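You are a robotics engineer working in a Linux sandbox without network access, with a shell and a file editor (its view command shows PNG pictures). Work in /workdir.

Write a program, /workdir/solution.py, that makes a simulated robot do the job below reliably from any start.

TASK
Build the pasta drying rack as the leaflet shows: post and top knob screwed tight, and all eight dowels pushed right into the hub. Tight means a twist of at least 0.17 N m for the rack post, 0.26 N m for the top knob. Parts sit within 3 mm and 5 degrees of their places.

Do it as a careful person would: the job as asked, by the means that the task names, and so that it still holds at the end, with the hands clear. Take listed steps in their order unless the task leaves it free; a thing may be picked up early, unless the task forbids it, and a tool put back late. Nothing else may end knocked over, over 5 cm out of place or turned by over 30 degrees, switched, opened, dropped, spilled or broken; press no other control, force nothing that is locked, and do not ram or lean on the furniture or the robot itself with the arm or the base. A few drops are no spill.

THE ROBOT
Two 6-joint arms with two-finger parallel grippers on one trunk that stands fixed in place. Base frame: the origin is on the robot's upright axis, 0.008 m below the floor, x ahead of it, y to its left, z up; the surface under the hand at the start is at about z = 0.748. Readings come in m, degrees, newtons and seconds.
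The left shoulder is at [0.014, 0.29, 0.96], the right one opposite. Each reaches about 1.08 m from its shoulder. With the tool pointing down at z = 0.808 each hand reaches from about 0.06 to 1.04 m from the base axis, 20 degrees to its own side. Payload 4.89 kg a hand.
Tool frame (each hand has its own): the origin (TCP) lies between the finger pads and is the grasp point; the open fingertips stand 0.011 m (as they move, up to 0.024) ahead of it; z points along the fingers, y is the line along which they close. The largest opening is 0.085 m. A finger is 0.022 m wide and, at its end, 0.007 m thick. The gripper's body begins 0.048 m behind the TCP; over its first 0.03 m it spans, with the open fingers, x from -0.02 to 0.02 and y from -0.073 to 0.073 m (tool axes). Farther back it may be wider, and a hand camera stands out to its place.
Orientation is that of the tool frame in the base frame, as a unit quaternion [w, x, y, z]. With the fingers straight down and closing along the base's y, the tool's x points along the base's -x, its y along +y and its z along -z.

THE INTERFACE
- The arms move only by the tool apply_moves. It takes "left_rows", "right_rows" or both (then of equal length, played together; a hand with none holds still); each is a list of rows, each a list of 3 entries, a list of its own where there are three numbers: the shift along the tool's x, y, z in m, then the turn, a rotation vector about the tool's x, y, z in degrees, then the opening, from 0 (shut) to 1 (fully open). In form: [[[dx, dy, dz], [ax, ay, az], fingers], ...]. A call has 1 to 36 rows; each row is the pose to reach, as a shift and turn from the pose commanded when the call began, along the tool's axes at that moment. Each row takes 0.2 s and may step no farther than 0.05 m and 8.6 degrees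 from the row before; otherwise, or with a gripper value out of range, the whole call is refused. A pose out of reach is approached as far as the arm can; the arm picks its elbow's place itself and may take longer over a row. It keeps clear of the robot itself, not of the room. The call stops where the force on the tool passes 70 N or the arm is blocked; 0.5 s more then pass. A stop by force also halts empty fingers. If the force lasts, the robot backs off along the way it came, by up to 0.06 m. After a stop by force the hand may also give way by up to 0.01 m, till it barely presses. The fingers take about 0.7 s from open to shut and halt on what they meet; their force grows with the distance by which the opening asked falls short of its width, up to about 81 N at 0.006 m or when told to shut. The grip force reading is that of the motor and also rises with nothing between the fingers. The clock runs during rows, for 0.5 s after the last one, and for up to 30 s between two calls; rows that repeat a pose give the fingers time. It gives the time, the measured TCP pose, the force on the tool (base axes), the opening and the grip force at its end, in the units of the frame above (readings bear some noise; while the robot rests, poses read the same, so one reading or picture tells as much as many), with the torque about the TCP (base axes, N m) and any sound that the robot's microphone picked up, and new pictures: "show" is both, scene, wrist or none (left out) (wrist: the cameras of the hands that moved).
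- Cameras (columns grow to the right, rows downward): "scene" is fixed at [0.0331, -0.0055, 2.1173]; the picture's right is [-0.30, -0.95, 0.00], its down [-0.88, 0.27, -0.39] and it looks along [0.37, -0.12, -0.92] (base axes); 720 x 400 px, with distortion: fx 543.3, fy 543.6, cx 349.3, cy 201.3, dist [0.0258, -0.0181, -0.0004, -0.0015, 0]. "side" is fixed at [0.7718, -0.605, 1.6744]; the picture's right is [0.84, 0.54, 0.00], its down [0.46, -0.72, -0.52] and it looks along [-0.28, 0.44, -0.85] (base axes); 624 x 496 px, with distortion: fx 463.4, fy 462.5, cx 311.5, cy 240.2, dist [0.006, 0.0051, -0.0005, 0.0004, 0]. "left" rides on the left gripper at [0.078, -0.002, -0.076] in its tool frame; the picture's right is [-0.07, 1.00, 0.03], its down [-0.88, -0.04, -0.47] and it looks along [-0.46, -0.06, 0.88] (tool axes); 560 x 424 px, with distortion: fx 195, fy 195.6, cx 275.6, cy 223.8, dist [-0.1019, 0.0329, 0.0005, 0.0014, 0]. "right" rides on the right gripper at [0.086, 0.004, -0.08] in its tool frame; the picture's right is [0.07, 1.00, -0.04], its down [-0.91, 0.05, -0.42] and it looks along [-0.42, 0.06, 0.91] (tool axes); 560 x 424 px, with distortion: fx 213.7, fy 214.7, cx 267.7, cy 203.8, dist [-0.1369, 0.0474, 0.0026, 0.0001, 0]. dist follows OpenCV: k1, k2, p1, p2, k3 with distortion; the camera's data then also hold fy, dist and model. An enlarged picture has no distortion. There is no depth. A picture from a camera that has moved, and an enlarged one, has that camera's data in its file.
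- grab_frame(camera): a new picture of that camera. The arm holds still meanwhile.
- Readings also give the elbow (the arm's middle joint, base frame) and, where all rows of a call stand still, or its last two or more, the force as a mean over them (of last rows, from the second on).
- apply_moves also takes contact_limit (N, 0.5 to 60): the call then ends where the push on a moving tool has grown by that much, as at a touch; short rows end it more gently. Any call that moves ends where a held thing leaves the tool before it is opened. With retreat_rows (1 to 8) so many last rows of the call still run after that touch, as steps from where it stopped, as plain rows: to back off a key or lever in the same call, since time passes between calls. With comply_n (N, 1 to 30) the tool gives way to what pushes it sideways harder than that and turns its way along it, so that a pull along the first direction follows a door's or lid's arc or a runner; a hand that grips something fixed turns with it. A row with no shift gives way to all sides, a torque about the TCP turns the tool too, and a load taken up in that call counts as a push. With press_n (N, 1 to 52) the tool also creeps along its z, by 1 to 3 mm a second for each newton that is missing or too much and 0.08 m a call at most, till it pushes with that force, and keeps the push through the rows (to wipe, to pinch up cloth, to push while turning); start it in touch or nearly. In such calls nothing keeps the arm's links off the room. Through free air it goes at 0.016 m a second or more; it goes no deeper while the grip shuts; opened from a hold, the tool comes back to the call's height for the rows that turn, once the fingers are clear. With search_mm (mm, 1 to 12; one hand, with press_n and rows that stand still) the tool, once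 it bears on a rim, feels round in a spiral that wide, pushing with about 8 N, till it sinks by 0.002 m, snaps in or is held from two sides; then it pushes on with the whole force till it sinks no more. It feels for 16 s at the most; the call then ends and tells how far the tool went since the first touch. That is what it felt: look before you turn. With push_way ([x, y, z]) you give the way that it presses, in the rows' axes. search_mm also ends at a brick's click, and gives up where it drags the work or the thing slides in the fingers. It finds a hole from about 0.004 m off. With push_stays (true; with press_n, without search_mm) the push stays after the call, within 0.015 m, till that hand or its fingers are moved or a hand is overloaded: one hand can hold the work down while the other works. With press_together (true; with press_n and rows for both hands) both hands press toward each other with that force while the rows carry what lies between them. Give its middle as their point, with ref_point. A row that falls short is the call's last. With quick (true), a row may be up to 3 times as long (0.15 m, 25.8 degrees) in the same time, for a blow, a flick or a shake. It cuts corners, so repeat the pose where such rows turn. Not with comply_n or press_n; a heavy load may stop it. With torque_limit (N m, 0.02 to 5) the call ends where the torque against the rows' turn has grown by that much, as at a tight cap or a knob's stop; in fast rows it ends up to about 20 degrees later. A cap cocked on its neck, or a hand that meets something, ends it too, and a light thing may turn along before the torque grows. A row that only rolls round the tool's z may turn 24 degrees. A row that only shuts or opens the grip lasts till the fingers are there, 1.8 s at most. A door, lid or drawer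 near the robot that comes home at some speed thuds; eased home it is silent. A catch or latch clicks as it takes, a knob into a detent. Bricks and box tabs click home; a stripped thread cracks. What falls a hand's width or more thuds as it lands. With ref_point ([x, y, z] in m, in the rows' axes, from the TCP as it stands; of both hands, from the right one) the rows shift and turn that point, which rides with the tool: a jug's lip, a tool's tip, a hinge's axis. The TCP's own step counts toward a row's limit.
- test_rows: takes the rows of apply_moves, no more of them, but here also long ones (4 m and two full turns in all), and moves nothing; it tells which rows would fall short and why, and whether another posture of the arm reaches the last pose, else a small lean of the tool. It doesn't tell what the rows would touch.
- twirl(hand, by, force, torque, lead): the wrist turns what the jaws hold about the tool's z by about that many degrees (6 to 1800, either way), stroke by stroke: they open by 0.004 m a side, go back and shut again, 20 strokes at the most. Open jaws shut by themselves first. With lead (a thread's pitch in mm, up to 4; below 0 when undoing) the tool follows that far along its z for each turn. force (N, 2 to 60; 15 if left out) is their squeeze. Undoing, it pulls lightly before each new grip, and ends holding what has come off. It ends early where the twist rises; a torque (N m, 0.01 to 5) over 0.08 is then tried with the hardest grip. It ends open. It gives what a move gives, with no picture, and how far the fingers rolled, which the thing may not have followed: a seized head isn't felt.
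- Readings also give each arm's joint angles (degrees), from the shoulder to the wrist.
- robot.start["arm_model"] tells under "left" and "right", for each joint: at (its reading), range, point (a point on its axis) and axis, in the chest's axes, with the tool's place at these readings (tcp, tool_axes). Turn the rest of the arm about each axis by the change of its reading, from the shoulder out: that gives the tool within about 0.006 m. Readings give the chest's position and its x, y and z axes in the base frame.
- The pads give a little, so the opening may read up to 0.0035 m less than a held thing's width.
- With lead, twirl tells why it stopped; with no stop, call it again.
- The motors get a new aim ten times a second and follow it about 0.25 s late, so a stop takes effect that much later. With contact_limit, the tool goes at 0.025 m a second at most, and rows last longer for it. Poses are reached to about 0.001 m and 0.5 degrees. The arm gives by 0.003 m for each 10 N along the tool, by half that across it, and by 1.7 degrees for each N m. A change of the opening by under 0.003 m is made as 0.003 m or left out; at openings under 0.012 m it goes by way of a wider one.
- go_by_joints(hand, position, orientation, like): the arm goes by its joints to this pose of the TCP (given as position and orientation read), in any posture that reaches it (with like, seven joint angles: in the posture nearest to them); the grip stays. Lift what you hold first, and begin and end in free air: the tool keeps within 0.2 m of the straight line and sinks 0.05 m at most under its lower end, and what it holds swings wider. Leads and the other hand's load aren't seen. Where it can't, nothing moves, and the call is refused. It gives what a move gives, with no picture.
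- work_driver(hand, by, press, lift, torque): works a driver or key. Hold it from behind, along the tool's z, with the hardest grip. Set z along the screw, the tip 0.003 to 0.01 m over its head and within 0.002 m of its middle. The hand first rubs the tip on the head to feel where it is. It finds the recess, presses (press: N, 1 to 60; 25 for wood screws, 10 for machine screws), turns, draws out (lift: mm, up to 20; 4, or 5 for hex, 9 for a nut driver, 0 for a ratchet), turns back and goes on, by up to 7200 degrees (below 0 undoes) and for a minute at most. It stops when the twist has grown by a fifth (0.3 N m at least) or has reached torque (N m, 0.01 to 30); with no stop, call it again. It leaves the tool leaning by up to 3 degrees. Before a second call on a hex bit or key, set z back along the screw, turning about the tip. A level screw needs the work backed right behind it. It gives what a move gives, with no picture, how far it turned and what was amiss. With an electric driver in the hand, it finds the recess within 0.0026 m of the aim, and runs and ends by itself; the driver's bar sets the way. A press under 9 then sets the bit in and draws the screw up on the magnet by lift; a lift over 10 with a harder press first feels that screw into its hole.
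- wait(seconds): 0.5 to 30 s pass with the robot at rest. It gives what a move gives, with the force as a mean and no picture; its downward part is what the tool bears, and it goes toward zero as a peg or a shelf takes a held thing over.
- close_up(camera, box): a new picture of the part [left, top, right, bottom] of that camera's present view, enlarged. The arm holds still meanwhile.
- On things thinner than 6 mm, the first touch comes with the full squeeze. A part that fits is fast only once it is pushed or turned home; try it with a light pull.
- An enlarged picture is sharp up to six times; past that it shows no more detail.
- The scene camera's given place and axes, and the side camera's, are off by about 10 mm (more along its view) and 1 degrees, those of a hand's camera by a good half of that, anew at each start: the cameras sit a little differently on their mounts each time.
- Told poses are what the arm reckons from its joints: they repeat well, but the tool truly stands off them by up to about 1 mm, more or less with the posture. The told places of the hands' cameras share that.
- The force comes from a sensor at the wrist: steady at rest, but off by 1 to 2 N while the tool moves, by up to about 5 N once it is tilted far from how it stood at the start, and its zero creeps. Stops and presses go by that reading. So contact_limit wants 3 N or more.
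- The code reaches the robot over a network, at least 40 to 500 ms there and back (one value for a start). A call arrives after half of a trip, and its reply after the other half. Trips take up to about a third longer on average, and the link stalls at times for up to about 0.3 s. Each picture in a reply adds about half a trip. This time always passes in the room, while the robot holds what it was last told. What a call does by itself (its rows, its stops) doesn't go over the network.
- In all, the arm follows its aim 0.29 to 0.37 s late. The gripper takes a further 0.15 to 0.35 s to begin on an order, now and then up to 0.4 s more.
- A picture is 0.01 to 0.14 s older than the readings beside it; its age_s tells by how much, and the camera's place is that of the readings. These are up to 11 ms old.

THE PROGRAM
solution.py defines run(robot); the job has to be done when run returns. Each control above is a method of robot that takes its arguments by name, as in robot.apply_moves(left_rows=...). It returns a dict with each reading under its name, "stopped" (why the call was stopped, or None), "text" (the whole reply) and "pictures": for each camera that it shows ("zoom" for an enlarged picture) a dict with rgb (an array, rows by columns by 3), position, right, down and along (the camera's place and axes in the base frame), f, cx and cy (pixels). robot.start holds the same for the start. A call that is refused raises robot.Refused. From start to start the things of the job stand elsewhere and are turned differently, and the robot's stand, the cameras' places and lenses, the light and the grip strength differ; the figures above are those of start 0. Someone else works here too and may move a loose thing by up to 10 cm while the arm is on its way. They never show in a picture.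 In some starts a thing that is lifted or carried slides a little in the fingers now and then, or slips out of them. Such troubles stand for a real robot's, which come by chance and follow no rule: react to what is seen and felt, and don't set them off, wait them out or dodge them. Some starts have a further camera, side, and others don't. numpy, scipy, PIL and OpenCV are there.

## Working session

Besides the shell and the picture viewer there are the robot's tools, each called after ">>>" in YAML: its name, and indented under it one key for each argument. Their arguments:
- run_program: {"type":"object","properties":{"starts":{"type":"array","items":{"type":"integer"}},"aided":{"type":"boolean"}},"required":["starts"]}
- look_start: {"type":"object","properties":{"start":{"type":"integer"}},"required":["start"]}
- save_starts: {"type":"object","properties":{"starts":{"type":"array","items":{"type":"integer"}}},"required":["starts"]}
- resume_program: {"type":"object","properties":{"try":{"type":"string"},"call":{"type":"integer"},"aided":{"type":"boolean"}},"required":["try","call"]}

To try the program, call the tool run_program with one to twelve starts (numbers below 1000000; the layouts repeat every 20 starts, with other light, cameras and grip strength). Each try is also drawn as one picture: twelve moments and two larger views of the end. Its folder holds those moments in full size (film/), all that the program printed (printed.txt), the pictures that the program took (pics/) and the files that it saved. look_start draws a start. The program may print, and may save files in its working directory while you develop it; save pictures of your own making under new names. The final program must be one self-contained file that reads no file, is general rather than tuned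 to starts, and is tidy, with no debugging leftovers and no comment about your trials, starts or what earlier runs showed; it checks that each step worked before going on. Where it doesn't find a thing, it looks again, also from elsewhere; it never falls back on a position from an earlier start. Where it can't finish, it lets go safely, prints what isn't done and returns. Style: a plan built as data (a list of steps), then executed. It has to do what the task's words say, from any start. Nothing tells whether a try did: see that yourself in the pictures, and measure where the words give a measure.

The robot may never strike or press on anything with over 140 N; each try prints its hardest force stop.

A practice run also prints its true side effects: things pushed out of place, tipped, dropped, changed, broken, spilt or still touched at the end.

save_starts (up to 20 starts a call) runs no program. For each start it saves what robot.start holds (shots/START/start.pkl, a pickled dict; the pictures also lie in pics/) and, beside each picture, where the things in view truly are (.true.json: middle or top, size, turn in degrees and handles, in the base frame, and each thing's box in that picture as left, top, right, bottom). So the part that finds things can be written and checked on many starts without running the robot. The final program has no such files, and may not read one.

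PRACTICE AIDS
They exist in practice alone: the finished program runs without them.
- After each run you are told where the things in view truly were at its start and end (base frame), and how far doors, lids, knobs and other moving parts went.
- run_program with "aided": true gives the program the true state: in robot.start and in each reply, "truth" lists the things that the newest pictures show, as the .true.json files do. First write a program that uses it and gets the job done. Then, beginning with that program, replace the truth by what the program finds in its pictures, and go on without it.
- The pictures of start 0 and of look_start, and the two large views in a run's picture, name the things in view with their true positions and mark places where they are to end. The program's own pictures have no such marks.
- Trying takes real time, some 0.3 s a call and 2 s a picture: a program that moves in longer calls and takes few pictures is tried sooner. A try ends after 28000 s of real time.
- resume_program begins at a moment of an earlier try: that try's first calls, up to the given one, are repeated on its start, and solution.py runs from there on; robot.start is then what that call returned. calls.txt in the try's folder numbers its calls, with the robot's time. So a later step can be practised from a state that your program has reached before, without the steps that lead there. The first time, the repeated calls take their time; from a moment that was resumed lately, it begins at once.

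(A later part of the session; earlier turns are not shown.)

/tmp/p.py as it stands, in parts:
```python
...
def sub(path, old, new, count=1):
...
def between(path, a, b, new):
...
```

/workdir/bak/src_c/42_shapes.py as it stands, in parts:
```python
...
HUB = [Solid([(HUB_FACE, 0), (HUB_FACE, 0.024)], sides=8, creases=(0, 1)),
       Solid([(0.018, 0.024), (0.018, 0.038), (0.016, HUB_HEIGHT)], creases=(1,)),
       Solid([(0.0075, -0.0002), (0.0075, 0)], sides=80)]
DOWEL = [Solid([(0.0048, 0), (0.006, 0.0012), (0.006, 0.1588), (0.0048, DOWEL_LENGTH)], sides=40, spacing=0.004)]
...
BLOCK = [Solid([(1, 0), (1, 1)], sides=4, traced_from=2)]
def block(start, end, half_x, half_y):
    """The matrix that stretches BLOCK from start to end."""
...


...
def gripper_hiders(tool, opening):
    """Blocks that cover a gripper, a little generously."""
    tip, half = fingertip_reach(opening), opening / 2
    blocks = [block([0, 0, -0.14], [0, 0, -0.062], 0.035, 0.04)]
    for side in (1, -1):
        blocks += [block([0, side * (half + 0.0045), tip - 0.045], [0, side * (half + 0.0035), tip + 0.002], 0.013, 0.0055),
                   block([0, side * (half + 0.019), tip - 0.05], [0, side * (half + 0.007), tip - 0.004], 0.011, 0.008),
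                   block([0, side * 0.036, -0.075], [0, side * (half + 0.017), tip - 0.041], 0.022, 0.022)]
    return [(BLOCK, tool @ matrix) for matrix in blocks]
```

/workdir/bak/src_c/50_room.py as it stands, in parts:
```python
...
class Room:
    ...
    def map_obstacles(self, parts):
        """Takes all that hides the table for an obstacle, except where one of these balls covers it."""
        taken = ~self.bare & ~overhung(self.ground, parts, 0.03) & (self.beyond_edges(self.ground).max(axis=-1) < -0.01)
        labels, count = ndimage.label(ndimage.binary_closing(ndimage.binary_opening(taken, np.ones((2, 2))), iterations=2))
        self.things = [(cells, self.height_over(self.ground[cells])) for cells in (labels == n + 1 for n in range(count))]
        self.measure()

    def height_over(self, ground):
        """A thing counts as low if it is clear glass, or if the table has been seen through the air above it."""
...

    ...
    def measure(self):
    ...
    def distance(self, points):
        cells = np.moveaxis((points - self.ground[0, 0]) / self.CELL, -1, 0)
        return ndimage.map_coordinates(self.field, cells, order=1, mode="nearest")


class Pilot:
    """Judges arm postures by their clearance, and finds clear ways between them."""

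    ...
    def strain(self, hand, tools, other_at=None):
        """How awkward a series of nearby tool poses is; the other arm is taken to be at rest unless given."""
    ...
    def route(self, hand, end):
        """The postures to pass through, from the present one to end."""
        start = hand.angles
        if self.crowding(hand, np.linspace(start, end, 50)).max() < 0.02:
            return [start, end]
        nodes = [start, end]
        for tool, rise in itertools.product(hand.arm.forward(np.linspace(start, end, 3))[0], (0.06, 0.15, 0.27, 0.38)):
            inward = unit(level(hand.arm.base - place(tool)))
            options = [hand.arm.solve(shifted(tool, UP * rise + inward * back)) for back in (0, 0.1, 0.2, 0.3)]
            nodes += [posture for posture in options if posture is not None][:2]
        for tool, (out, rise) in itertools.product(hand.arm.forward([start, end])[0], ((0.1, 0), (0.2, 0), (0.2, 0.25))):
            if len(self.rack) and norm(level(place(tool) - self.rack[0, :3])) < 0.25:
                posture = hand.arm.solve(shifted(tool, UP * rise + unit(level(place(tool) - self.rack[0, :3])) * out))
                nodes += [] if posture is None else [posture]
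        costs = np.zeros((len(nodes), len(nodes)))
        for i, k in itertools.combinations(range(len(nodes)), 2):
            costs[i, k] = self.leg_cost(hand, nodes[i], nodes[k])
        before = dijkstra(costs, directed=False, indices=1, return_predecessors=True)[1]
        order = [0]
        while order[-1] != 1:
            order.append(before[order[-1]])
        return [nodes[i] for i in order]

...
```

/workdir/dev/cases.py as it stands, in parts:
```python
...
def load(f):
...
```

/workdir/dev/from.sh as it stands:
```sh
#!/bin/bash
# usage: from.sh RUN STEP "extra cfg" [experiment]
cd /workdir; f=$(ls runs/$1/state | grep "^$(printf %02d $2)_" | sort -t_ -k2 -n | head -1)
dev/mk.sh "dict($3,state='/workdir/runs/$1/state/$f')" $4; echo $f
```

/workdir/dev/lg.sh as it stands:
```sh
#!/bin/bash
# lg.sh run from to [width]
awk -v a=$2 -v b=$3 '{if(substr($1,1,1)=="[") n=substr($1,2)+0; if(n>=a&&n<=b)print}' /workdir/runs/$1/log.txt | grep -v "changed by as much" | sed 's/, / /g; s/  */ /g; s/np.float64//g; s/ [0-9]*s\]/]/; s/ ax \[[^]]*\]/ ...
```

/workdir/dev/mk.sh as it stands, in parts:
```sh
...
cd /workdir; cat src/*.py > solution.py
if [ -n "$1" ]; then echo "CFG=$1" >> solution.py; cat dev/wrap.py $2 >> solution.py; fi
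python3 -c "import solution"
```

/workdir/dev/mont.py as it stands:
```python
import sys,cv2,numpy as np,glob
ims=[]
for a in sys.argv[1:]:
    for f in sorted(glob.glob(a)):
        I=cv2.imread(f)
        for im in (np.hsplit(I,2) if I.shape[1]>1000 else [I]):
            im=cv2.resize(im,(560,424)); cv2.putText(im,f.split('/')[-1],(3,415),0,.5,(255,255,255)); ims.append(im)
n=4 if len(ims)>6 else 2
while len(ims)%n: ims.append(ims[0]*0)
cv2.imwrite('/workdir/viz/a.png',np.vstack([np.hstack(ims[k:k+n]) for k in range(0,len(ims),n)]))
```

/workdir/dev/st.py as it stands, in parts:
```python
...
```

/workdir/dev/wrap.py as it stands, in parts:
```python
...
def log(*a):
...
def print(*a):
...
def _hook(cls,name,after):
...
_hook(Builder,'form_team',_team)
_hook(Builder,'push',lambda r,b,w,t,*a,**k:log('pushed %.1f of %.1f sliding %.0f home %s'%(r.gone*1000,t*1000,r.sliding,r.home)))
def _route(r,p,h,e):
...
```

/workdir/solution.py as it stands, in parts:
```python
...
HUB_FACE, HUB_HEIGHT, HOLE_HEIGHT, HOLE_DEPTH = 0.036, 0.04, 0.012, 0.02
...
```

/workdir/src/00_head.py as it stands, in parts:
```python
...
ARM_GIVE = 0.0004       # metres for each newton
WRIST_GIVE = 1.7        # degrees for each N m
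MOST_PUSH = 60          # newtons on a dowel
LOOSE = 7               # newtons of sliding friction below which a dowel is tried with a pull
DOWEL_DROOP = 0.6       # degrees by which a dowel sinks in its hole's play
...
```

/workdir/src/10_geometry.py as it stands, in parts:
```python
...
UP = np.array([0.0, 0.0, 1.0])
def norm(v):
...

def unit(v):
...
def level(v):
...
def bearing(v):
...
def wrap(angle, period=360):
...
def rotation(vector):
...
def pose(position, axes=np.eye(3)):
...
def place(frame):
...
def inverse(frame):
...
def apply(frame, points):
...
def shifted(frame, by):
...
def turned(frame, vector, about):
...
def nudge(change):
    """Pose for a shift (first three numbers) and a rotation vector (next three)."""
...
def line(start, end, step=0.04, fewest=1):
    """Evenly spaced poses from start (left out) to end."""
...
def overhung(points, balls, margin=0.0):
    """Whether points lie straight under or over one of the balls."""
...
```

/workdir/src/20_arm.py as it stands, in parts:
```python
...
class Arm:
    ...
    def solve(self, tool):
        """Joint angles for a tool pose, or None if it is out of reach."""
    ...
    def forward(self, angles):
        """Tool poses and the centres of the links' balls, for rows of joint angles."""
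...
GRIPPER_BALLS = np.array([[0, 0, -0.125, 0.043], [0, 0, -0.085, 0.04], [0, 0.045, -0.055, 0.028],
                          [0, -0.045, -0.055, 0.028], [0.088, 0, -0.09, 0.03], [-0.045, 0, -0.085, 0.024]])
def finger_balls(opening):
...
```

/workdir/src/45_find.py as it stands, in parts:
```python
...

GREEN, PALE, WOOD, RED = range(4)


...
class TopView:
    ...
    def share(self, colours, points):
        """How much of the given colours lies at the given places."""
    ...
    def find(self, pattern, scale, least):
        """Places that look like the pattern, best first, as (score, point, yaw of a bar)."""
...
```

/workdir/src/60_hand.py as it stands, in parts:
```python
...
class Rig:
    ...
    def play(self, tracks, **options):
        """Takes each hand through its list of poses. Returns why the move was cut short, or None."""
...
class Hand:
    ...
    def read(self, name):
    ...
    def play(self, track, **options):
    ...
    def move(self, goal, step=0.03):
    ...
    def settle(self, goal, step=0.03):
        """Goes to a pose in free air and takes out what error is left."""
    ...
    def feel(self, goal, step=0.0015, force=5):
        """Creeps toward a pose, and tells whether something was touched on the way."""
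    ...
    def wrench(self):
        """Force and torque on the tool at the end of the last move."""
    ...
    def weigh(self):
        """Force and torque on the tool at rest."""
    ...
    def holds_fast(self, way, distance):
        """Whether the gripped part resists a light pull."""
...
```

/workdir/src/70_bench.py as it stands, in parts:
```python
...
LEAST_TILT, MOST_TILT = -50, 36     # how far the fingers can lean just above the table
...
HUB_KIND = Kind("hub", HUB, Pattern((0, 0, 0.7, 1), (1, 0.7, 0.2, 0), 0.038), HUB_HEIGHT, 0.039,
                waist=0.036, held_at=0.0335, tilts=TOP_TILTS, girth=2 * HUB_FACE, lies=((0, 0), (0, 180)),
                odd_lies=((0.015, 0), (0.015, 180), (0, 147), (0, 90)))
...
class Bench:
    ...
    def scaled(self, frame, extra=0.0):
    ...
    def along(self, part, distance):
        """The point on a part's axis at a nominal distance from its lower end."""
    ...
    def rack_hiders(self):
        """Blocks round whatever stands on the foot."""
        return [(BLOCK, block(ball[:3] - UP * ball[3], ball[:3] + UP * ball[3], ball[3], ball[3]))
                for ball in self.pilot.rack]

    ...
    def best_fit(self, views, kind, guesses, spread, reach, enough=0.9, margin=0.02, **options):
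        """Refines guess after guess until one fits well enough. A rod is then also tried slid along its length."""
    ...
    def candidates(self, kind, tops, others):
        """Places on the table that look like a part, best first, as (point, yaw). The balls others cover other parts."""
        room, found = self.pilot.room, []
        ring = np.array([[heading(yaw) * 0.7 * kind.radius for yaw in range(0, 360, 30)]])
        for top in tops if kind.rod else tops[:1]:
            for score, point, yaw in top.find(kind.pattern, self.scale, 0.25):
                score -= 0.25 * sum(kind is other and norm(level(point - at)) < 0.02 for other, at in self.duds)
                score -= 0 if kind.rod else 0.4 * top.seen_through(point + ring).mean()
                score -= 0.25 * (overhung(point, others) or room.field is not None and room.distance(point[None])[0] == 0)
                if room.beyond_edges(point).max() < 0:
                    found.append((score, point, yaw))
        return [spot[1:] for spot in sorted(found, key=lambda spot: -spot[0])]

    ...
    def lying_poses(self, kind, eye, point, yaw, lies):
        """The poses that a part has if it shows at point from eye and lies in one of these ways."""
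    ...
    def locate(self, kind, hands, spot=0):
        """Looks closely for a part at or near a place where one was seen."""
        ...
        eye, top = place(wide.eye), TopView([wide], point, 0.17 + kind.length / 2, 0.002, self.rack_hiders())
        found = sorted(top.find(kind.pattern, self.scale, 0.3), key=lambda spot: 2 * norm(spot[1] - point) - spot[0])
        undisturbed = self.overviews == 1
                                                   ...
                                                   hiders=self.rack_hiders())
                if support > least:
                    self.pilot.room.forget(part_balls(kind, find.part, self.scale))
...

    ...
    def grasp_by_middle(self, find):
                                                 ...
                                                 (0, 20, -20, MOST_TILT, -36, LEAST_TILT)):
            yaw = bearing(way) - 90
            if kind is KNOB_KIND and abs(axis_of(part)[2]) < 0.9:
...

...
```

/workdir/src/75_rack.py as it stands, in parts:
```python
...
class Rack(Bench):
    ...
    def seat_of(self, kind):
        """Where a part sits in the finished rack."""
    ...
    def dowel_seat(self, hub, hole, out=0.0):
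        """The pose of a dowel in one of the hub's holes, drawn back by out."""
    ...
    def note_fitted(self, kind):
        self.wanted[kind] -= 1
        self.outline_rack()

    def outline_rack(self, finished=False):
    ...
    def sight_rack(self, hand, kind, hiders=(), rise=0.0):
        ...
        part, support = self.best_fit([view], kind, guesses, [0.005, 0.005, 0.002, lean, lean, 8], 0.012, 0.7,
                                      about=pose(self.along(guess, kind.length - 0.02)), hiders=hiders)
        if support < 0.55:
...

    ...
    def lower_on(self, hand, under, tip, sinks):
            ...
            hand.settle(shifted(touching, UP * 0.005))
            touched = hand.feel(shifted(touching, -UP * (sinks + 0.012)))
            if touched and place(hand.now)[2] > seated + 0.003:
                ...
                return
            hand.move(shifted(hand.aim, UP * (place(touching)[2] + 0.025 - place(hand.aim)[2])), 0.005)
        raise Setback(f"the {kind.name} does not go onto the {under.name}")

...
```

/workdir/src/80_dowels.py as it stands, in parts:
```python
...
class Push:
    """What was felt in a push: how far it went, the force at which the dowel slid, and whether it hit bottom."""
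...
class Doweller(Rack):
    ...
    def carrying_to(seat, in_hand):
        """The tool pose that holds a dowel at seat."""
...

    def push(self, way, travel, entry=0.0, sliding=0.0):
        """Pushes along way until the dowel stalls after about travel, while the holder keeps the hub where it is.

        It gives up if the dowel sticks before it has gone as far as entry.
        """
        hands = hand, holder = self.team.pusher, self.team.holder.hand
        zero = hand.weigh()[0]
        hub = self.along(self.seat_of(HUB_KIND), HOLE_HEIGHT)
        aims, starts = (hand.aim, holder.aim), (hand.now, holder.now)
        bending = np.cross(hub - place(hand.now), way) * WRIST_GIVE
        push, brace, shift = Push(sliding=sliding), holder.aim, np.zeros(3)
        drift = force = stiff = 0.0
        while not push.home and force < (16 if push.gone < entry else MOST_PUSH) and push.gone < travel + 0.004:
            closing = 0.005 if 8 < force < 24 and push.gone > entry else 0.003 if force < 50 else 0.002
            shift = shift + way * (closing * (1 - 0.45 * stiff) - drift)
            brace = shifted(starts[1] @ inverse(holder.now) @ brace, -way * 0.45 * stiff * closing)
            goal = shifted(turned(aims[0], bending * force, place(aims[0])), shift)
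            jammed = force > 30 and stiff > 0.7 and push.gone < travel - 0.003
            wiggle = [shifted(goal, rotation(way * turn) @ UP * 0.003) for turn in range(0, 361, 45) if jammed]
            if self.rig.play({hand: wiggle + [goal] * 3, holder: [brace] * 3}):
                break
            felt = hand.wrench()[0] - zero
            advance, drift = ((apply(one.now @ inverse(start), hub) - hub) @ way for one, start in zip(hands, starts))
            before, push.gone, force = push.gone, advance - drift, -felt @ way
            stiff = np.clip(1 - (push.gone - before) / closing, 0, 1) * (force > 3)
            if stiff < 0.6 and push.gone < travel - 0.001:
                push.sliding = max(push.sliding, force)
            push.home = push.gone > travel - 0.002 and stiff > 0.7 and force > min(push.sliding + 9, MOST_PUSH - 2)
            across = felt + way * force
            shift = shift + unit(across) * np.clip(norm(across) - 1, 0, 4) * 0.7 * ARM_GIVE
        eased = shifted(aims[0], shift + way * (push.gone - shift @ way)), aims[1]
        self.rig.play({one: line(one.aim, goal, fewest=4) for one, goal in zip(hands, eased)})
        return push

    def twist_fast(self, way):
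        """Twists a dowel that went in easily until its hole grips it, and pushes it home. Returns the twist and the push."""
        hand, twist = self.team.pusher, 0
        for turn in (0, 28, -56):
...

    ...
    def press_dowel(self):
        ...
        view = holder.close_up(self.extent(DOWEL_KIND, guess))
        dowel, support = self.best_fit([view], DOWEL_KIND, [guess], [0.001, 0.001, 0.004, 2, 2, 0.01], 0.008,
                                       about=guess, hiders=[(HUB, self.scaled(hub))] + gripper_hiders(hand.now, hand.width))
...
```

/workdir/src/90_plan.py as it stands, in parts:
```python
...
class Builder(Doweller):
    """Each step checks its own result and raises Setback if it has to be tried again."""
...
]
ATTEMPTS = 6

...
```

```bash
cd /workdir && cat > dev/t.py <<'E'
from p import *
between('src/80_dowels.py',"    def push(self","    def twist_fast",'''    def push(self, way, travel, entry=0.0, sliding=0.0):
        """Pushes along way until the dowel stalls after about travel, while the holder keeps the hub where it is.

        It gives up if the dowel sticks before it has gone as far as entry. One that sticks later is wiggled.
        """
        hands = hand, holder = self.team.pusher, self.team.holder.hand
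        zero = hand.weigh()[0]
        most = min(MOST_PUSH, 2 * holder.read("gripper_force") - 6)
        hub = self.along(self.seat_of(HUB_KIND), HOLE_HEIGHT)
        aims, starts = (hand.aim, holder.aim), (hand.now, holder.now)
        bending = np.cross(hub - place(hand.now), way) * WRIST_GIVE
        push, brace, shift = Push(sliding=sliding), holder.aim, np.zeros(3)
        drift = force = stiff = heaves = 0.0
        while not push.home and push.gone < travel + 0.004 and heaves < 8 and (force < 16 or push.gone > entry):
            closing = 0.005 if 8 < force < 24 and push.gone > entry else 0.003 if force < most - 10 else 0.002
            heaves += force > most
            shift = shift + way * (closing * (force < most) * (1 - 0.45 * stiff) - drift)
            brace = shifted(starts[1] @ inverse(holder.now) @ brace, -way * closing * (force < most) * 0.45 * stiff)
            goal = shifted(turned(aims[0], bending * force, place(aims[0])), shift)
            jammed = force > 30 and stiff > 0.7 and push.gone < travel - 0.003
            wiggle = [shifted(goal, rotation(way * turn) @ UP * 0.003) for turn in range(0, 361, 45) if jammed]
            if self.rig.play({hand: wiggle + [goal] * 3, holder: [brace] * 3}):
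                break
            felt = hand.wrench()[0] - zero
            advance, drift = ((apply(one.now @ inverse(start), hub) - hub) @ way for one, start in zip(hands, starts))
            before, push.gone, force = push.gone, advance - drift, -felt @ way
            stiff = np.clip(1 - (push.gone - before) / closing, 0, 1) * (force > 3)
            if stiff < 0.6 and push.gone < travel - 0.001:
                push.sliding = max(push.sliding, force)
            push.home = push.gone > travel - 0.002 and stiff > 0.7 and force > min(push.sliding + 9, most - 2)
            across = felt + way * force
            shift = shift + unit(across) * np.clip(norm(across) - 1, 0, 4) * 0.7 * ARM_GIVE
        eased = shifted(aims[0], shift + way * (push.gone - shift @ way)), aims[1]
        self.rig.play({one: line(one.aim, goal, fewest=4) for one, goal in zip(hands, eased)})
        return push

''')
sub('src/00_head.py',"MOST_PUSH = 60 ","MOST_PUSH = 62 ")
sub('src/70_bench.py',"top.find(kind.pattern, self.scale, 0.25):\n                score -=","top.find(kind.pattern, self.scale, 0.2):\n                score += 0.25 * (room.top.share((1, 0, 0, 0), point + ring[0]) > 0.9)\n                score -=")
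sub('src/70_bench.py','''        """Places on the table that look like a part, best first, as (point, yaw). The balls others cover other parts."""
''','''        """Places on the table that look like a part, best first, as (point, yaw).

        Places that used to be bare are favoured; those under the balls others, which cover other parts, are not.
        """
''')
sub('src/70_bench.py',"top.find(kind.pattern, self.scale, 0.3)","top.find(kind.pattern, self.scale, 0.22)")
sub('src/75_rack.py',"""        self.wanted[kind] -= 1
""","""        self.wanted[kind] -= 1
        del self.spots[kind][self.wanted[kind]:]
""")
sub('src/90_plan.py',"ATTEMPTS = 6","ATTEMPTS = 7")
E
python3 dev/t.py; cat dev/p.py; sed -n '/def twist_fast/,+3p' src/80_dowels.py; dev/lg.sh 039_start101 205 245 200; dev/lg.sh 039_start118 118 140 200; grep -h "post at" runs/039_*/log.txt | cut -c1-170 | sed 's/  */ /g'
```

```text
import re
def sub(path, old, new, count=1):
    s=open(path).read()
    assert s.count(old)>=1, (path, old[:60])
    assert count==0 or s.count(old)==count, (path, old[:60], s.count(old))
    open(path,'w').write(s.replace(old,new))
def between(path, a, b, new):
    s=open(path).read()
    i=s.index(a); k=s.index(b,i+1) if b else len(s)
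    open(path,'w').write(s[:i]+new+s[k:])
    def twist_fast(self, way):
        """Twists a dowel that went in easily until its hole grips it, and pushes it home. Returns the twist and the push."""
        hand, twist = self.team.pusher, 0
        for turn in (0, 28, -56):
[207] locate dowel at [607 232 757] sup 1.00 err [0.4 0.1 -1.4] tilt 90 1
[207] grasp cost 0.19 left z [-0.43 0.32 -0.85]
[213] fetched left w 0.0115 in_hand [-82.961 0. 71.264] [0.84 -0. -0.543]
[216] rack right hub at [708 -51 994] sup 0.93 err [0.7 0.1 1.2] tilt 0 yaw -101.0
[219] load dowel at [633 59 986] sup 0.89 err [0.5 -0.7 1.4] tilt 90 in_hand [-84.954 -0.384 69.557] [0.848 0.005 -0.53 ]
[228] pushed 5.6 of 23.9 sliding 3 home False
[230] load dowel at [644 42 985] sup 0.96 err [0.1 -0.6 0.8] tilt 88 in_hand [-83.829 -0.045 71.719] [0.839 0.001 -0.544]
[232] rack right hub at [708 -51 994] sup 0.92 err [0.9 0.2 1.4] tilt 1 yaw -100.8
[235] load dowel at [631 60 984] sup 0.91 err [0.4 -0.7 0.9] tilt 91 in_hand [-82.977 -0.056 71.602] [0.838 -0. -0.545]
[118] locate hub at [487 336 756] sup 0.97 err [-0. -0. 1.3] tilt 0 1
[118] grasp cost 0.93 left z [0.35 -0.31 -0.88]
[125] fetched left w 0.0377 in_hand [18.512 0. 49.547] [-0.47 0. -0.883]
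[127] load hub at [553 133 1087] sup 0.86 err [-0.3 -0.6 1.2] tilt 0 in_hand [18.303 0.131 49.724] [-0.472 -0.002 -0.881]
[128] rack left post at [583 202 899] sup 0.94 err [1. 0.3 -0.5] tilt 0 yaw 0.0
[132] note ['the left tool went since the first touch: [-0.0006 -0.0007 -0.0001]']
[134] == STEP 5 push dowel 1 into the hub real 280
[135] TRUE foot [582 202 751] y-92 t0 post [582 202 900] y-80 t0 hub [582 202 1011] y33 t0 knob [900 -111 752] y-149 t0
[135] DOWELS []
[138] rack right hub at [581 202 1011] sup 0.84 err [-0.7 -0. 0.1] tilt 0 yaw 32.9
[139] stance right tilt 0 -180 150
[55 135s] locate post at [483 -75 767] ax [-0.149 -0.989 -0.009] sup 0.97 err [ 1.1 0.2 -0.1] true yaw 171.0 tilt 90 1
[63 160s] load post at [639 -89 925] ax [-0.022 -0.008 1. ] sup 0.99 err [-0.8 -0.8 -0.3] true yaw 26.0 tilt 0 in_hand [72.735 0.324 60.225] [-0.803 -0. -0.595]
[72 177s] rack right post at [707 -51 893] ax [ 0. -0. 1.] sup 0.91 err [ 1.4 0.7 -0.6] true yaw 26.0 tilt 0 yaw 0.0
[139 316s] rack left post at [707 -52 889] ax [0. 0. 1.] sup 0.99 err [0. 0.4 0.1] true yaw 97.0 tilt 0 yaw 0.0
[55 117s] locate post at [496 44 770] ax [ 0.56 -0.829 0.01 ] sup 0.98 err [ 0.4 0.3 -1.1] true yaw -146.0 tilt 90 1
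[66 145s] load post at [622 38 930] ax [-0.005 0.015 1. ] sup 0.97 err [ 0.5 -0.8 -1.4] true yaw 35.0 tilt 2 in_hand [74.014 -0.514 56.283] [-0.819 0.003 -0.574]
[75 159s] rack right post at [682 86 898] ax [ 0. -0.001 1. ] sup 0.86 err [ 0.5 -0.1 -1.6] true yaw 31.0 tilt 0 yaw 0.0
[144 277s] rack left post at [684 87 893] ax [-0. 0.001 1. ] sup 0.94 err [ 1.5 0.3 -0.9] true yaw -11.0 tilt 0 yaw 0.0
[55 132s] locate post at [526 5 778] ax [-0.138 -0.99 -0.009] sup 1.00 err [0.8 0.3 1. ] true yaw 171.0 tilt 90 1
[64 159s] load post at [641 -27 941] ax [-0.027 -0.015 1. ] sup 0.95 err [-2.2 -1. -0.2] true yaw 31.0 tilt 0 in_hand [74.643 -0.078 63.757] [-0.8 0.001 -0.6 ]
[75 180s] rack right post at [706 16 910] ax [ 0. -0.001 1. ] sup 0.83 err [ 1.1 0.7 -0.1] true yaw 31.0 tilt 0 yaw 0.0
[155 336s] rack left post at [707 16 904] ax [-0. 0. 1.] sup 0.91 err [ 0.6 -0. 0.4] true yaw -65.0 tilt 0 yaw 0.0
[56 115s] locate post at [336 23 760] ax [ 0.431 -0.902 -0.026] sup 0.91 err [ 2.9 -8.6 -11. ] true yaw 26.0 tilt 90 1
[65 141s] load post at [541 -7 926] ax [-0.009 -0.012 1. ] sup 0.97 err [-1.3 -0.5 -0.1] true yaw 44.0 tilt 1 in_hand [70.416 0.148 57.22 ] [-0.807 -0.001 -0.591]
[74 154s] rack right post at [599 43 895] ax [ 0.001 -0.001 1. ] sup 0.90 err [-0.6 0.3 0.5] true yaw 45.0 tilt 0 yaw 0.0
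[148 278s] rack left post at [600 44 890] ax [0. 0. 1.] sup 0.97 err [ 0. 1. -0.5] true yaw -5.0 tilt 0 yaw 0.0
[59 134s] locate post at [475 98 779] ax [ 0.083 -0.996 0.009] sup 0.99 err [ 0.2 0.8 -1.7] true yaw 5.0 tilt 90 1
[67 153s] load post at [581 96 944] ax [-0.021 0.019 1. ] sup 0.99 err [-2.2 1.3 -1.3] true yaw -28.0 tilt 0 in_hand [76.911 -0.256 62.384] [-0.805 0.003 -0.593]
[76 168s] rack left post at [649 54 914] ax [0.001 0.001 1. ] sup 0.92 err [ 0.9 -0.5 -2.1] true yaw -28.0 tilt 0 yaw 0.0
[233 521s] rack left post at [649 54 908] ax [-0. 0.001 1. ] sup 0.95 err [ 0.3 0.1 -1.5] true yaw 18.0 tilt 0 yaw 0.0
[55 136s] locate post at [501 -87 774] ax [ 0.003 -1. -0.007] sup 1.00 err [ 1. -1. -0.6] true yaw 179.0 tilt 90 1
[66 164s] load post at [647 -21 925] ax [-0.002 0.004 1. ] sup 0.94 err [-0.1 0.6 -1.6] true yaw -41.0 tilt 1 in_hand [70.095 0.516 56.84 ] [-0.818 -0.001 -0.576]
[75 180s] rack left post at [709 -67 895] ax [0. 0. 1.] sup 0.86 err [ 0.7 -0.3 -2. ] true yaw -41.0 tilt 0 yaw 0.0
[157 328s] rack left post at [709 -66 890] ax [0. 0. 1.] sup 0.97 err [ 1.1 -0. -1.7] true yaw -117.0 tilt 0 yaw 0.0
[59 152s] locate post at [406 207 770] ax [ 0.178 -0.984 0.002] sup 0.92 err [-0. 1.1 0.9] true yaw -170.0 tilt 90 1
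[69 180s] load post at [531 143 935] ax [-0.002 -0.001 1. ] sup 0.96 err [-1.7 -1.2 -2.1] true yaw 46.0 tilt 1 in_hand [78.795 -0.619 60.089] [-0.82 0.004 -0.573]
[78 196s] rack right post at [581 203 904] ax [ 0. -0. 1.] sup 0.84 err [-0.1 0.8 -0.4] true yaw 46.0 tilt 0 yaw 0.0
[128 293s] rack left post at [583 202 899] ax [0. 0. 1.] sup 0.94 err [ 1. 0.3 -0.5] true yaw -81.0 tilt 0 yaw 0.0
[57 132s] locate post at [427 47 778] ax [ 0.241 -0.97 0.011] sup 0.96 err [ 0.1 0.8 -0.8] true yaw 14.0 tilt 90 1
[66 159s] load post at [586 -32 945] ax [0.006 0.001 1. ] sup 0.98 err [-2.5 -1. -1.7] true yaw 40.0 tilt 2 in_hand [79.244 0.478 60.076] [-0.822 -0.002 -0.569]
[75 174s] rack right post at [649 14 914] ax [-0. 0. 1.] sup 0.85 err [ 0. 1.4 -0.9] true yaw 40.0 tilt 0 yaw 0.0
[141 303s] rack left post at [650 13 909] ax [0. 0. 1.] sup 0.93 err [ 0.6 0.5 -0.7] true yaw 94.0 tilt 0 yaw 0.0
```

```bash
cd /workdir && cat dev/cases.py; ls runs/039_start111/fits | head -12; ls runs/039_start111/cases | head; python3 dev/mont.py 'runs/039_start111/fits/05[5-9]*' 'runs/039_start111/fits/065*'
```

```text
# offline replay of recorded fits
from st import *
import types,time
NAMES={'foot':'marble foot','post':'rack post','hub':'rack hub','dowel':'drying dowel','knob':'top knob'}
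def load(f):
    c=types.SimpleNamespace(**pickle.load(open(f,'rb'))); V=[]
    for d in c.views:
        v=View.__new__(View); v.__dict__.update(d); v.rgb=cv2.imdecode(d['rgb'],1); v.camera=types.SimpleNamespace(seat=d['camera'][0],correction=d['camera'][1]); V.append(v)
    c.views=V; c.kind=KINDS[c.kind]; c.opts['hiders']=[(globals()[n],at) for n,at in c.opts['hiders']]
    c.b=Builder.__new__(Builder); c.b.scale=c.scale; c.b.base=c.base; c.name=f.split('runs/')[1].replace('cases/','')[:-4]
    return c
def err(c,part):
    m=c.b.along(part,c.kind.length/2); T=[t for t in c.truth if t['name']==NAMES[c.kind.name]]
    return min(((m-t['centre'])*1000 for t in T),key=norm).round(1) if T else np.full(3,np.nan)
import st as _st
_fit=_st.fit; LAST={}
def _f(sights,*a):
    r=_fit(sights,*a); LAST['s']=(sights,r[0]); return r
_st.fit=_f
def draw():
    sights,x=LAST['s']; ims=[]
    for q in sights:
        im=q.view.rgb.copy(); ok=(np.abs(q.misfit(x))<1+0.0003*q.density)&(q.trust>0.3)
        for p,o in zip(q.pixels_at(x),ok): cv2.circle(im,tuple(np.rint(p*16).astype(int).tolist()),16,(0,255,255) if o else (255,0,0),-1,cv2.LINE_AA,4)
        cv2.putText(im,'%.2f'%q.support(x),(3,32),0,.5,(255,255,0)); ims.append(cv2.resize(im,(560,424))[...,::-1])
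    return np.hstack(ims)
022_calibrate.jpg
035_calibrate.jpg
038_locate.jpg
040_take.jpg
051_locate.jpg
056_locate.jpg
059_take.jpg
065_sight_load.jpg
066_sight_rack.jpg
074_sight_rack.jpg
139_locate.jpg
141_take.jpg
0038_locate_knob.pkl
0040_take_knob.pkl
0051_locate_knob.pkl
0056_locate_post.pkl
0059_take_post.pkl
0065_sight_load_post.pkl
0066_sight_rack_foot.pkl
0074_sight_rack_post.pkl
0139_locate_hub.pkl
0141_take_hub.pkl
```

View /workdir/viz/a.png

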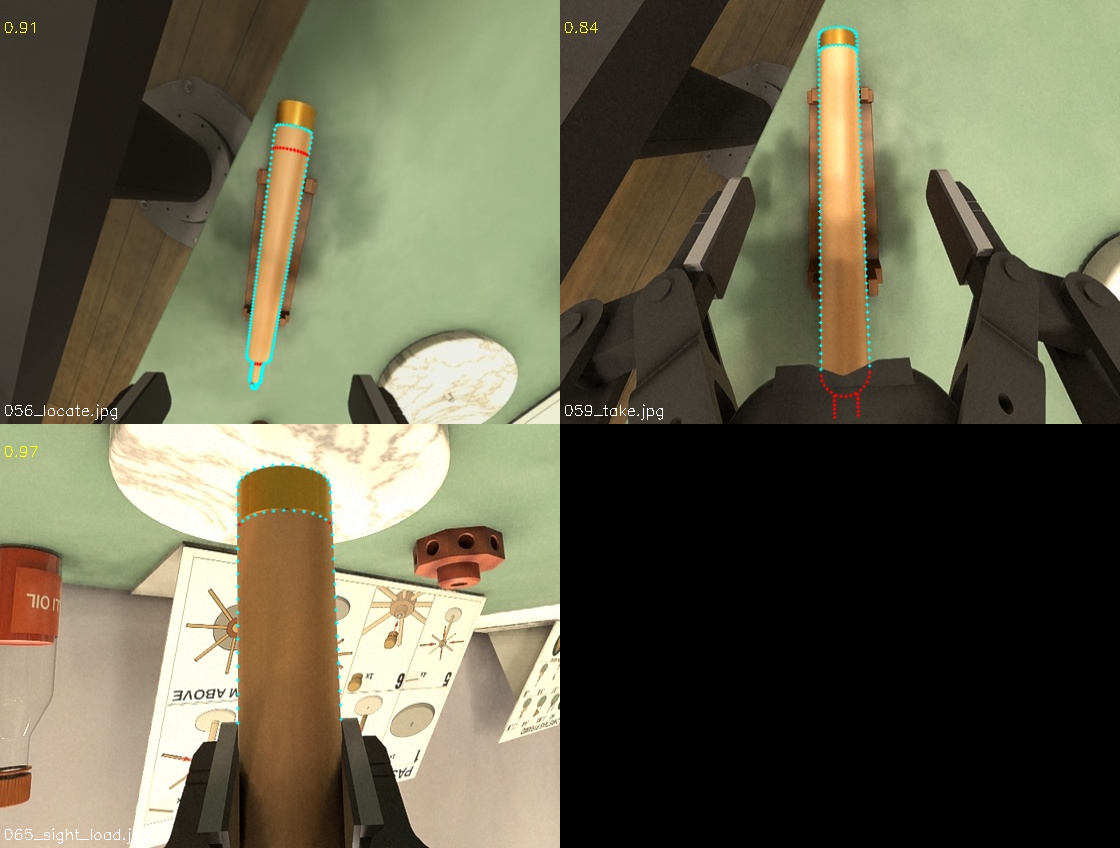

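```bash
cd /workdir && awk 'length>120{print FILENAME":"FNR": "$0}' src/*.py; python3 -m pyflakes --version 2>/dev/null; cat src/*.py | python3 -c "
import sys,re,collections
s=sys.stdin.read(); c=collections.Counter(re.findall(r'[A-Za-z_]\w*',s))
print([n for n in re.findall(r'def (\w+)',s)+re.findall(r'self\.(\w+)',s)+re.findall(r'\b[A-Z_]{3,}\b',s) if c[n]==1])"
```

```text
src/20_arm.py:64:         centres += [knuckle - 0.015 * link, knuckle + 0.05 * link, wrist - 0.015 * z, wrist + 0.03 * z, wrist + 0.08 * z]
src/42_shapes.py:41:         blocks += [block([0, side * (half + 0.0045), tip - 0.045], [0, side * (half + 0.0035), tip + 0.002], 0.013, 0.0055),
src/50_room.py:25:         labels, count = ndimage.label(ndimage.binary_closing(ndimage.binary_opening(taken, np.ones((2, 2))), iterations=2))
src/50_room.py:26:         self.things = [(cells, self.height_over(self.ground[cells])) for cells in (labels == n + 1 for n in range(count))]
src/50_room.py:128:         for tool, (out, rise) in itertools.product(hand.arm.forward([start, end])[0], ((0.1, 0), (0.2, 0), (0.2, 0.25))):
src/60_hand.py:64:         return np.vstack([GRIPPER_BALLS, finger_balls(max(self.width, self.opening))] + ([self.load.balls] if self.load else []))
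src/70_bench.py:178:         guesses = [turned(tool @ load.in_hand, tool[:3, 1] * pitch, place(about)) for pitch in (0, -6, 6, -13, 13, -21, 21)]
src/70_bench.py:232:                 score -= 0.25 * (overhung(point, others) or room.field is not None and room.distance(point[None])[0] == 0)
src/70_bench.py:305:                 part = pose(0, rotation(UP * (yaw + turn)) @ rotation([0, lean, 0]) @ rotation(UP * spin)) @ pose(-middle)
src/70_bench.py:313:         for hand, aside, tilt, height in itertools.product(hands, (0, -35, 35, -70, 70), (0, 15, 30), (0.24, 0.32, 0.42)):
src/70_bench.py:343:                 find.part, support = self.best_fit(find.views, kind, self.lying_poses(kind, eye, at, yaw, lies), find.spread,
src/70_bench.py:376:                 for end in ends for lean in (0, -12, 12) if not lean or self.height_of(self.along(end, kind.held_at)) > 0.018]
src/70_bench.py:388:         low = [[x, side * (width / 2 + out), 0.015] for x in (-0.01, 0.01) for out in (0.008, 0.018) for side in (1, -1)]
src/70_bench.py:407:         for hand, way, tilt in itertools.product(self.hands, across[np.abs(across[:, 2]) < np.abs(across[:, 2]).min() + 0.1],
src/70_bench.py:441:         views = [hand.close_up(self.extent(kind, grasp.part))] + [view for view in find.views if view.camera is hand.camera]
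src/75_rack.py:105:         hiders = [*hiders, *((DOWEL, self.scaled(self.dowel_seat(self.seat_of(HUB_KIND), hole))) for hole in self.filled)]
src/75_rack.py:223:         """Lines the carried part up with the part under it, and lowers it until it rests sinks below that part's tip."""
src/75_rack.py:243:             if touched and (-0.005 < place(hand.now)[2] - seated < 0.003 or kind is not HUB_KIND and hand.holds_fast(UP, 0.003)):
src/80_dowels.py:196:         """Twists a dowel that went in easily until its hole grips it, and pushes it home. Returns the twist and the push."""
src/80_dowels.py:228:             hand.settle(self.carrying_to(seat @ nudge([up, aside, depth + 0.004, 0, DOWEL_DROOP, 0]), load.in_hand), 0.008)
src/80_dowels.py:267:                                        about=guess, hiders=[(HUB, self.scaled(hub))] + gripper_hiders(hand.now, hand.width))
src/80_dowels.py:277:             options.append((self.pilot.strain(hand, [tool, shifted(tool, UP * 0.05)], holder.angles) + 0.03 * tilt, tool))
['INTER_LINEAR', 'BORDER_REPLICATE', 'PALE', 'WOOD', 'RED', 'BORDER_CONSTANT']
```

```bash
cd /workdir && cat > dev/t.py <<'E'
from p import *
sub('src/20_arm.py',"""        centres += [knuckle - 0.015 * link, knuckle + 0.05 * link, wrist - 0.015 * z, wrist + 0.03 * z, wrist + 0.08 * z]
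""","""        centres += [knuckle + link * t for t in (-0.015, 0.05)] + [wrist + z * t for t in (-0.015, 0.03, 0.08)]
""")
between('src/42_shapes.py',"    blocks = [block([0, 0, -0.14]","    return [(BLOCK",'''    blocks = [block([0, 0, -0.14], [0, 0, -0.062], 0.035, 0.04), block([0, 0, -0.07], [0, 0, -0.048], 0.02, 0.03)]
    for side in (1, -1):
        flip = np.array([1, side, 1])
        blocks += [block(flip * [0, half + 0.0045, tip - 0.045], flip * [0, half + 0.0035, tip + 0.002], 0.013, 0.0055),
                   block(flip * [0, half + 0.019, tip - 0.05], flip * [0, half + 0.007, tip - 0.004], 0.011, 0.008),
                   block(flip * [0, 0.036, -0.075], flip * [0, half + 0.017, tip - 0.041], 0.022, 0.022)]
''')
sub('src/45_find.py',"GREEN, PALE, WOOD, RED = range(4)\n","GREEN = 0   # the first of the colour classes: table, marble, light wood, red wood\n")
between('src/50_room.py',"        labels, count = ndimage.label(ndimage.binary_closing","        self.measure()",'''        taken = ndimage.binary_closing(ndimage.binary_opening(taken, np.ones((2, 2))), iterations=2)
        labels, count = ndimage.label(taken)
        self.things = [(labels == n, self.height_over(self.ground[labels == n])) for n in range(1, count + 1)]
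''')
between('src/50_room.py',"        for tool, (out, rise) in itertools.product(hand.arm.forward([start, end])","        costs = np.zeros",'''        for tool in hand.arm.forward([start, end])[0] if len(self.rack) else []:
            away = level(place(tool) - self.rack[0, :3])
            options = [hand.arm.solve(shifted(tool, UP * rise + unit(away) * out))
                       for out, rise in ((0.1, 0), (0.2, 0), (0.2, 0.25)) if norm(away) < 0.25]
            nodes += [posture for posture in options if posture is not None]
''')
sub('src/60_hand.py',"""        return np.vstack([GRIPPER_BALLS, finger_balls(max(self.width, self.opening))] + ([self.load.balls] if self.load else []))
""","""        carried = [self.load.balls] if self.load else []
        return np.vstack([GRIPPER_BALLS, finger_balls(max(self.width, self.opening)), *carried])
""")
sub('src/70_bench.py',"""place(about)) for pitch in (0, -6""","""place(about))
                   for pitch in (0, -6""")
sub('src/70_bench.py',"""                score -= 0.25 * (overhung(point, others) or room.field is not None and room.distance(point[None])[0] == 0)
""","""                score -= 0.25 * (overhung(point, others) or room.blocks(point))
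""")
sub('src/50_room.py',"""order=1, mode="nearest")
""","""order=1, mode="nearest")

    def blocks(self, point):
        return self.field is not None and self.distance(point[None])[0] == 0
""")
sub('src/70_bench.py',"""                part = pose(0, rotation(UP * (yaw + turn)) @ rotation([0, lean, 0]) @ rotation(UP * spin)) @ pose(-middle)
""","""                axes = rotation(UP * (yaw + turn)) @ rotation([0, lean, 0]) @ rotation(UP * spin)
                part = pose(-axes @ middle, axes)
""")
sub('src/70_bench.py',"""        for hand, aside, tilt, height in itertools.product(hands, (0, -35, 35, -70, 70), (0, 15, 30), (0.24, 0.32, 0.42)):
""","""        asides, tilts, heights = (0, -35, 35, -70, 70), (0, 15, 30), (0.24, 0.32, 0.42)
        for hand, aside, tilt, height in itertools.product(hands, asides, tilts, heights):
""")
between('src/70_bench.py',"                find.part, support = self.best_fit(find.views","                if support > least",'''                find.part, support = self.best_fit(
                    find.views, kind, self.lying_poses(kind, eye, at, yaw, lies), find.spread, 0.007 * len(find.views),
                    0.93 if kind.rod else 0.82, hiders=self.rack_hiders())
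''')
sub('src/70_bench.py',"""for lean in (0, -12, 12) if not lean""","""for lean in (0, -12, 12)
                if not lean""")
sub('src/70_bench.py',"""0.015] for x in (-0.01, 0.01) for out""","""0.015]
               for x in (-0.01, 0.01) for out""")
between('src/70_bench.py',"        for hand, way, tilt in itertools.product(self.hands, across[","            yaw = bearing(way) - 90",'''        across = across[np.abs(across[:, 2]) < np.abs(across[:, 2]).min() + 0.1]
        for hand, way, tilt in itertools.product(self.hands, across, (0, 20, -20, MOST_TILT, -36, LEAST_TILT)):
''')
sub('src/70_bench.py',"""grasp.part))] + [view for view in find.views if""","""grasp.part))]
        views += [view for view in find.views if""")
sub('src/75_rack.py',"""        hiders = [*hiders, *((DOWEL, self.scaled(self.dowel_seat(self.seat_of(HUB_KIND), hole))) for hole in self.filled)]
""","""        dowels = [(DOWEL, self.scaled(self.dowel_seat(self.seat_of(HUB_KIND), hole))) for hole in self.filled]
""")
sub('src/75_rack.py',"kind.length - 0.02)), hiders=hiders)","kind.length - 0.02)), hiders=[*hiders, *dowels])")
sub('src/75_rack.py',"Lines the carried part up with the part under it, and lowers it until it rests sinks below that part's tip.","Lines the carried part up with the one under it, and lowers it to rest sinks below that one's tip.")
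between('src/75_rack.py',"            touched = hand.feel(shifted(touching, -UP","            hand.move(shifted(hand.aim, UP * (place(touching)",'''            if hand.feel(shifted(touching, -UP * (sinks + 0.012))):
                if place(hand.now)[2] > seated + 0.003:
                    hand.play([hand.aim] * 2, press_n=9, search_mm=4, push_way=(-hand.aim[2, :3]).tolist())
                    hand.aim = hand.now
                if -0.005 < place(hand.now)[2] - seated < 0.003 or kind is not HUB_KIND and hand.holds_fast(UP, 0.003):
                    return
''')
sub('src/80_dowels.py',"Twists a dowel that went in easily until its hole grips it, and pushes it home. Returns the twist and the push.","Twists a loose dowel until its hole grips it, and pushes it home. Returns the twist and the push.")
sub('src/80_dowels.py',"""            hand.settle(self.carrying_to(seat @ nudge([up, aside, depth + 0.004, 0, DOWEL_DROOP, 0]), load.in_hand), 0.008)
""","""            mouth = seat @ nudge([up, aside, depth + 0.004, 0, DOWEL_DROOP, 0])
            hand.settle(self.carrying_to(mouth, load.in_hand), 0.008)
""")
sub('src/80_dowels.py',"""        dowel, support = self.best_fit([view]""","""        hiders = [(HUB, self.scaled(hub)), *gripper_hiders(hand.now, hand.width)]
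        dowel, support = self.best_fit([view]""")
sub('src/80_dowels.py',"about=guess, hiders=[(HUB, self.scaled(hub))] + gripper_hiders(hand.now, hand.width))","about=guess, hiders=hiders)")
sub('src/80_dowels.py',"""            options.append((self.pilot.strain(hand, [tool, shifted(tool, UP * 0.05)], holder.angles) + 0.03 * tilt, tool))
""","""            cost = self.pilot.strain(hand, [tool, shifted(tool, UP * 0.05)], holder.angles)
            options.append((cost + 0.03 * tilt, tool))
""")
sub('dev/wrap.py',"""_hook(Builder,'push',""","""_push=Builder.push
def _p2(b,way,*a,**k):
    hand=b.team.pusher; play=b.rig.play; T=[]; p0=place(hand.now); f0=hand.wrench()[0]
    def pl(tr,**o):
        r=play(tr,**o); T.append('%.0f:%.0f%s'%((place(hand.now)-p0)@way*1000,(f0-hand.wrench()[0])@way,'w'*(len(tr[hand])>6))); return r
    b.rig.play=pl
    try: return _push(b,way,*a,**k)
    finally: del b.rig.play; log('  trace',' '.join(T[1:-1]))
Builder.push=_p2
_hook(Builder,'push',""")
E
python3 dev/t.py; awk 'length>120{print FILENAME":"FNR": "$0}' src/*.py; dev/from.sh 039_start117 8 "fails=0,stop=9"
```

```text
08_361.pkl
```

>>> resume_program:
  try: "039_start117"
  call: 361
  aided: true

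```text
start 117: the program ran to its end; ended at 794 s after 73 calls; force stops 0; side effects: rack hub is still touched; picture: runs/042_start117/film.png
truly, at the start (base frame, m): marble foot middle [0.708, -0.067, 0.759], turned -173.0 degrees; rack hub middle [0.626, 0.17, 0.763], turned -18.0 degrees; drying dowel middle [0.62, 0.374, 0.767], turned -88.0 degrees; drying dowel middle [0.624, 0.334, 0.767], turned -88.0 degrees; drying dowel middle [0.628, 0.293, 0.767], turned -88.0 degrees; drying dowel middle [0.624, 0.252, 0.767], turned -88.0 degrees; drying dowel middle [0.412, -0.288, 0.767], turned -64.0 degrees; drying dowel middle [0.432, -0.322, 0.767], turned -64.0 degrees; drying dowel middle [0.445, -0.363, 0.767], turned -64.0 degrees; drying dowel middle [0.465, -0.397, 0.767], turned -64.0 degrees; rack post middle [0.5, -0.086, 0.775], turned 179.0 degrees; top knob middle [0.763, -0.241, 0.76], turned -178.0 degrees; balsamic bottle middle [0.633, -0.29, 0.82], turned -88.0 degrees; dowel cradle middle [0.439, -0.343, 0.755], turned -64.0 degrees; post cradle middle [0.5, -0.063, 0.758], turned -1.0 degrees; dowel cradle middle [0.625, 0.313, 0.755], turned -88.0 degrees
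truly, at the end (base frame, m): marble foot middle [0.709, -0.07, 0.76], turned 176.0 degrees; rack hub middle [0.706, -0.069, 0.992], turned 75.0 degrees; drying dowel middle [0.658, 0.008, 0.984], turned -147.0 degrees; drying dowel middle [0.783, -0.02, 0.988], turned 123.0 degrees; drying dowel middle [0.755, -0.146, 0.989], turned 33.0 degrees; drying dowel middle [0.63, -0.117, 0.984], turned -57.0 degrees; drying dowel middle [0.412, -0.288, 0.767], turned -64.0 degrees; drying dowel middle [0.432, -0.322, 0.767], turned -64.0 degrees; drying dowel middle [0.445, -0.363, 0.767], turned -64.0 degrees; drying dowel middle [0.465, -0.397, 0.767], turned -64.0 degrees; rack post middle [0.708, -0.069, 0.893], turned -116.0 degrees; top knob middle [0.811, -0.38, 0.76], turned 149.0 degrees; balsamic bottle middle [0.633, -0.29, 0.82], turned -88.0 degrees; post cradle middle [0.5, -0.063, 0.758], turned -1.0 degrees; leaflet middle [0.955, 0.089, 0.88], turned -105.0 degrees; dowel cradle middle [0.625, 0.315, 0.755], turned -88.0 degrees
```

```bash
cd /workdir && dev/lg.sh 042_start117 380 450 260; cat dev/e_drop.py
```

```text
[381] rack right hub at [706 -69 992] sup 0.87 err [-0.1 -0.7 -0. ] tilt 1 yaw 78.1
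[384] load dowel at [638 42 984] sup 0.86 err [0.6 -0.5 -0.2] tilt 90 in_hand [-78.8 0.807 69.039] [0.839 -0.002 -0.544]
[400] trace 3:0 6:1 9:-0 10:4 11:10 11:16 11:21 13:21 20:17 26:21 30:22
[400] pushed 30.2 of 22.4 sliding 21 home False
[402] load dowel at [663 1 984] sup 0.95 err [11.6 -16.6 -0.4] tilt 91 in_hand [-79.286 1.162 69.56 ] [0.841 -0.009 -0.541]
[405] rack right hub at [706 -69 992] sup 0.91 err [-0.7 0. -0.1] tilt 2 yaw 76.9
[431] trace 2:-0 6:-0 8:3 9:6 9:10 9:17 9:23 9:30 10:34 10:37w 11:42 11:44w 12:48 12:49w 13:52w 14:50w 17:49 20:48 22:50 22:51 23:55
[431] pushed 21.6 of 20.5 sliding 50 home True
[433] == STEP 9 push dowel 5 into the hub real 192
[434] TRUE foot [709 -70 760] y176 t1 post [708 -69 893] y-116 t1 hub [706 -69 992] y75 t2 knob [811 -380 760] y149 t0
[434] DOWELS [(1 0.1 -0.4) (3 -0.8 -0.4) (5 0.6 4.6) (7 0.6 3.6)]
[434] END real 193
def experiment(b,robot):
    b.survey(); rng=np.random.default_rng(int(b.base[0]*1e5)); data=[]
    def truth(): return robot.grab_frame(camera='scene')['truth']
    def drop(kind,n):
        hands=b.hands; before=[t['centre'] for t in truth() if t['name']==_NAMES[kind.name]]
        h=b.fetch(kind,hands,lambda *_:0); step=(0.04,0.015)[n%2]; H=rng.uniform(0.0,0.25)
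        way=unit(unit(level(b.base-place(h.aim)))+UP); p0=shifted(h.aim,UP*H); h.move(p0)
        rows=h.rows([shifted(p0,way*step*k) for k in range(1,7)])
        for r in rows[1:]: r[2]=(h.width+0.012)/0.085
        h.load=None; h.opening=h.width+0.012; b.rig.reading=robot.apply_moves(**{h.side+'_rows':rows}); h.aim=h.now
        at=place(p0)+way*step*3; b.rest(h); robot.wait(seconds=4)
        T=[t for t in truth() if t['name']==_NAMES[kind.name] and min([norm(np.array(t['centre'])-c) for c in before]+[1])>0.003]
        log('DROP',kind.name,'h %.2f'%(at[2]-b.table),'v',step*5,[('d %.2f'%norm(level(t['centre']-at)),'z %.0f'%((t['centre'][2]-b.table)*1000),'tilt',t['tilt']) for t in T] or 'GONE')
        for t in T:
            try:
                p=np.array(t['centre']); hand,tool=b.hover_pose(hands,p); b.pilot.travel(hand,tool); V=[hand.picture(),hand.close_up([p+(kind.length/2+.02)*heading(y) for y in range(0,360,45)])]
                b.pilot.travel(hand,pose(p+UP*.13,leaning(hand.outward(p)+60))); V.append(hand.close_up([p+(kind.length/2+.02)*heading(y) for y in range(0,360,45)])); b.rest(hand)
                data.append(dict(kind=kind.name,truth=t,base=b.base,scale=b.scale,views=[{**{k:x for k,x in v.__dict__.items() if k!='camera'},'correction':v.camera.correction} for v in V])); _pk.dump(data,open('drops.pkl','wb'))
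            except Setback as e: log('ERR',e)
        return T
    for kind in (KNOB_KIND,HUB_KIND):
        for n in range(1,7):
            try: T=drop(kind,n)
            except Setback as e: log('ERR',e); b.free_hands(); break
            if not T or T[0]['tilt']>5 or T[0]['centre'][2]>b.table+.025: break
            b.spots[kind]=[(np.array(T[0]['centre']),0)]
    for n,kind in enumerate([DOWEL_KIND]*8+[POST_KIND]):
        try: drop(kind,n)
        except Setback as e: log('ERR',e); b.free_hands(); b.spots[kind]=b.spots[kind][1:]
```

```bash
cd /workdir && python3 dev/mont.py 'runs/042_start117/fits/402*' 'runs/039_start117/fits/400*' 'runs/042_start117/fits/406*' $(ls runs/039_start119/fits/*sight_load* | sed -n '4p;14p')
```

```text
(no output)
```

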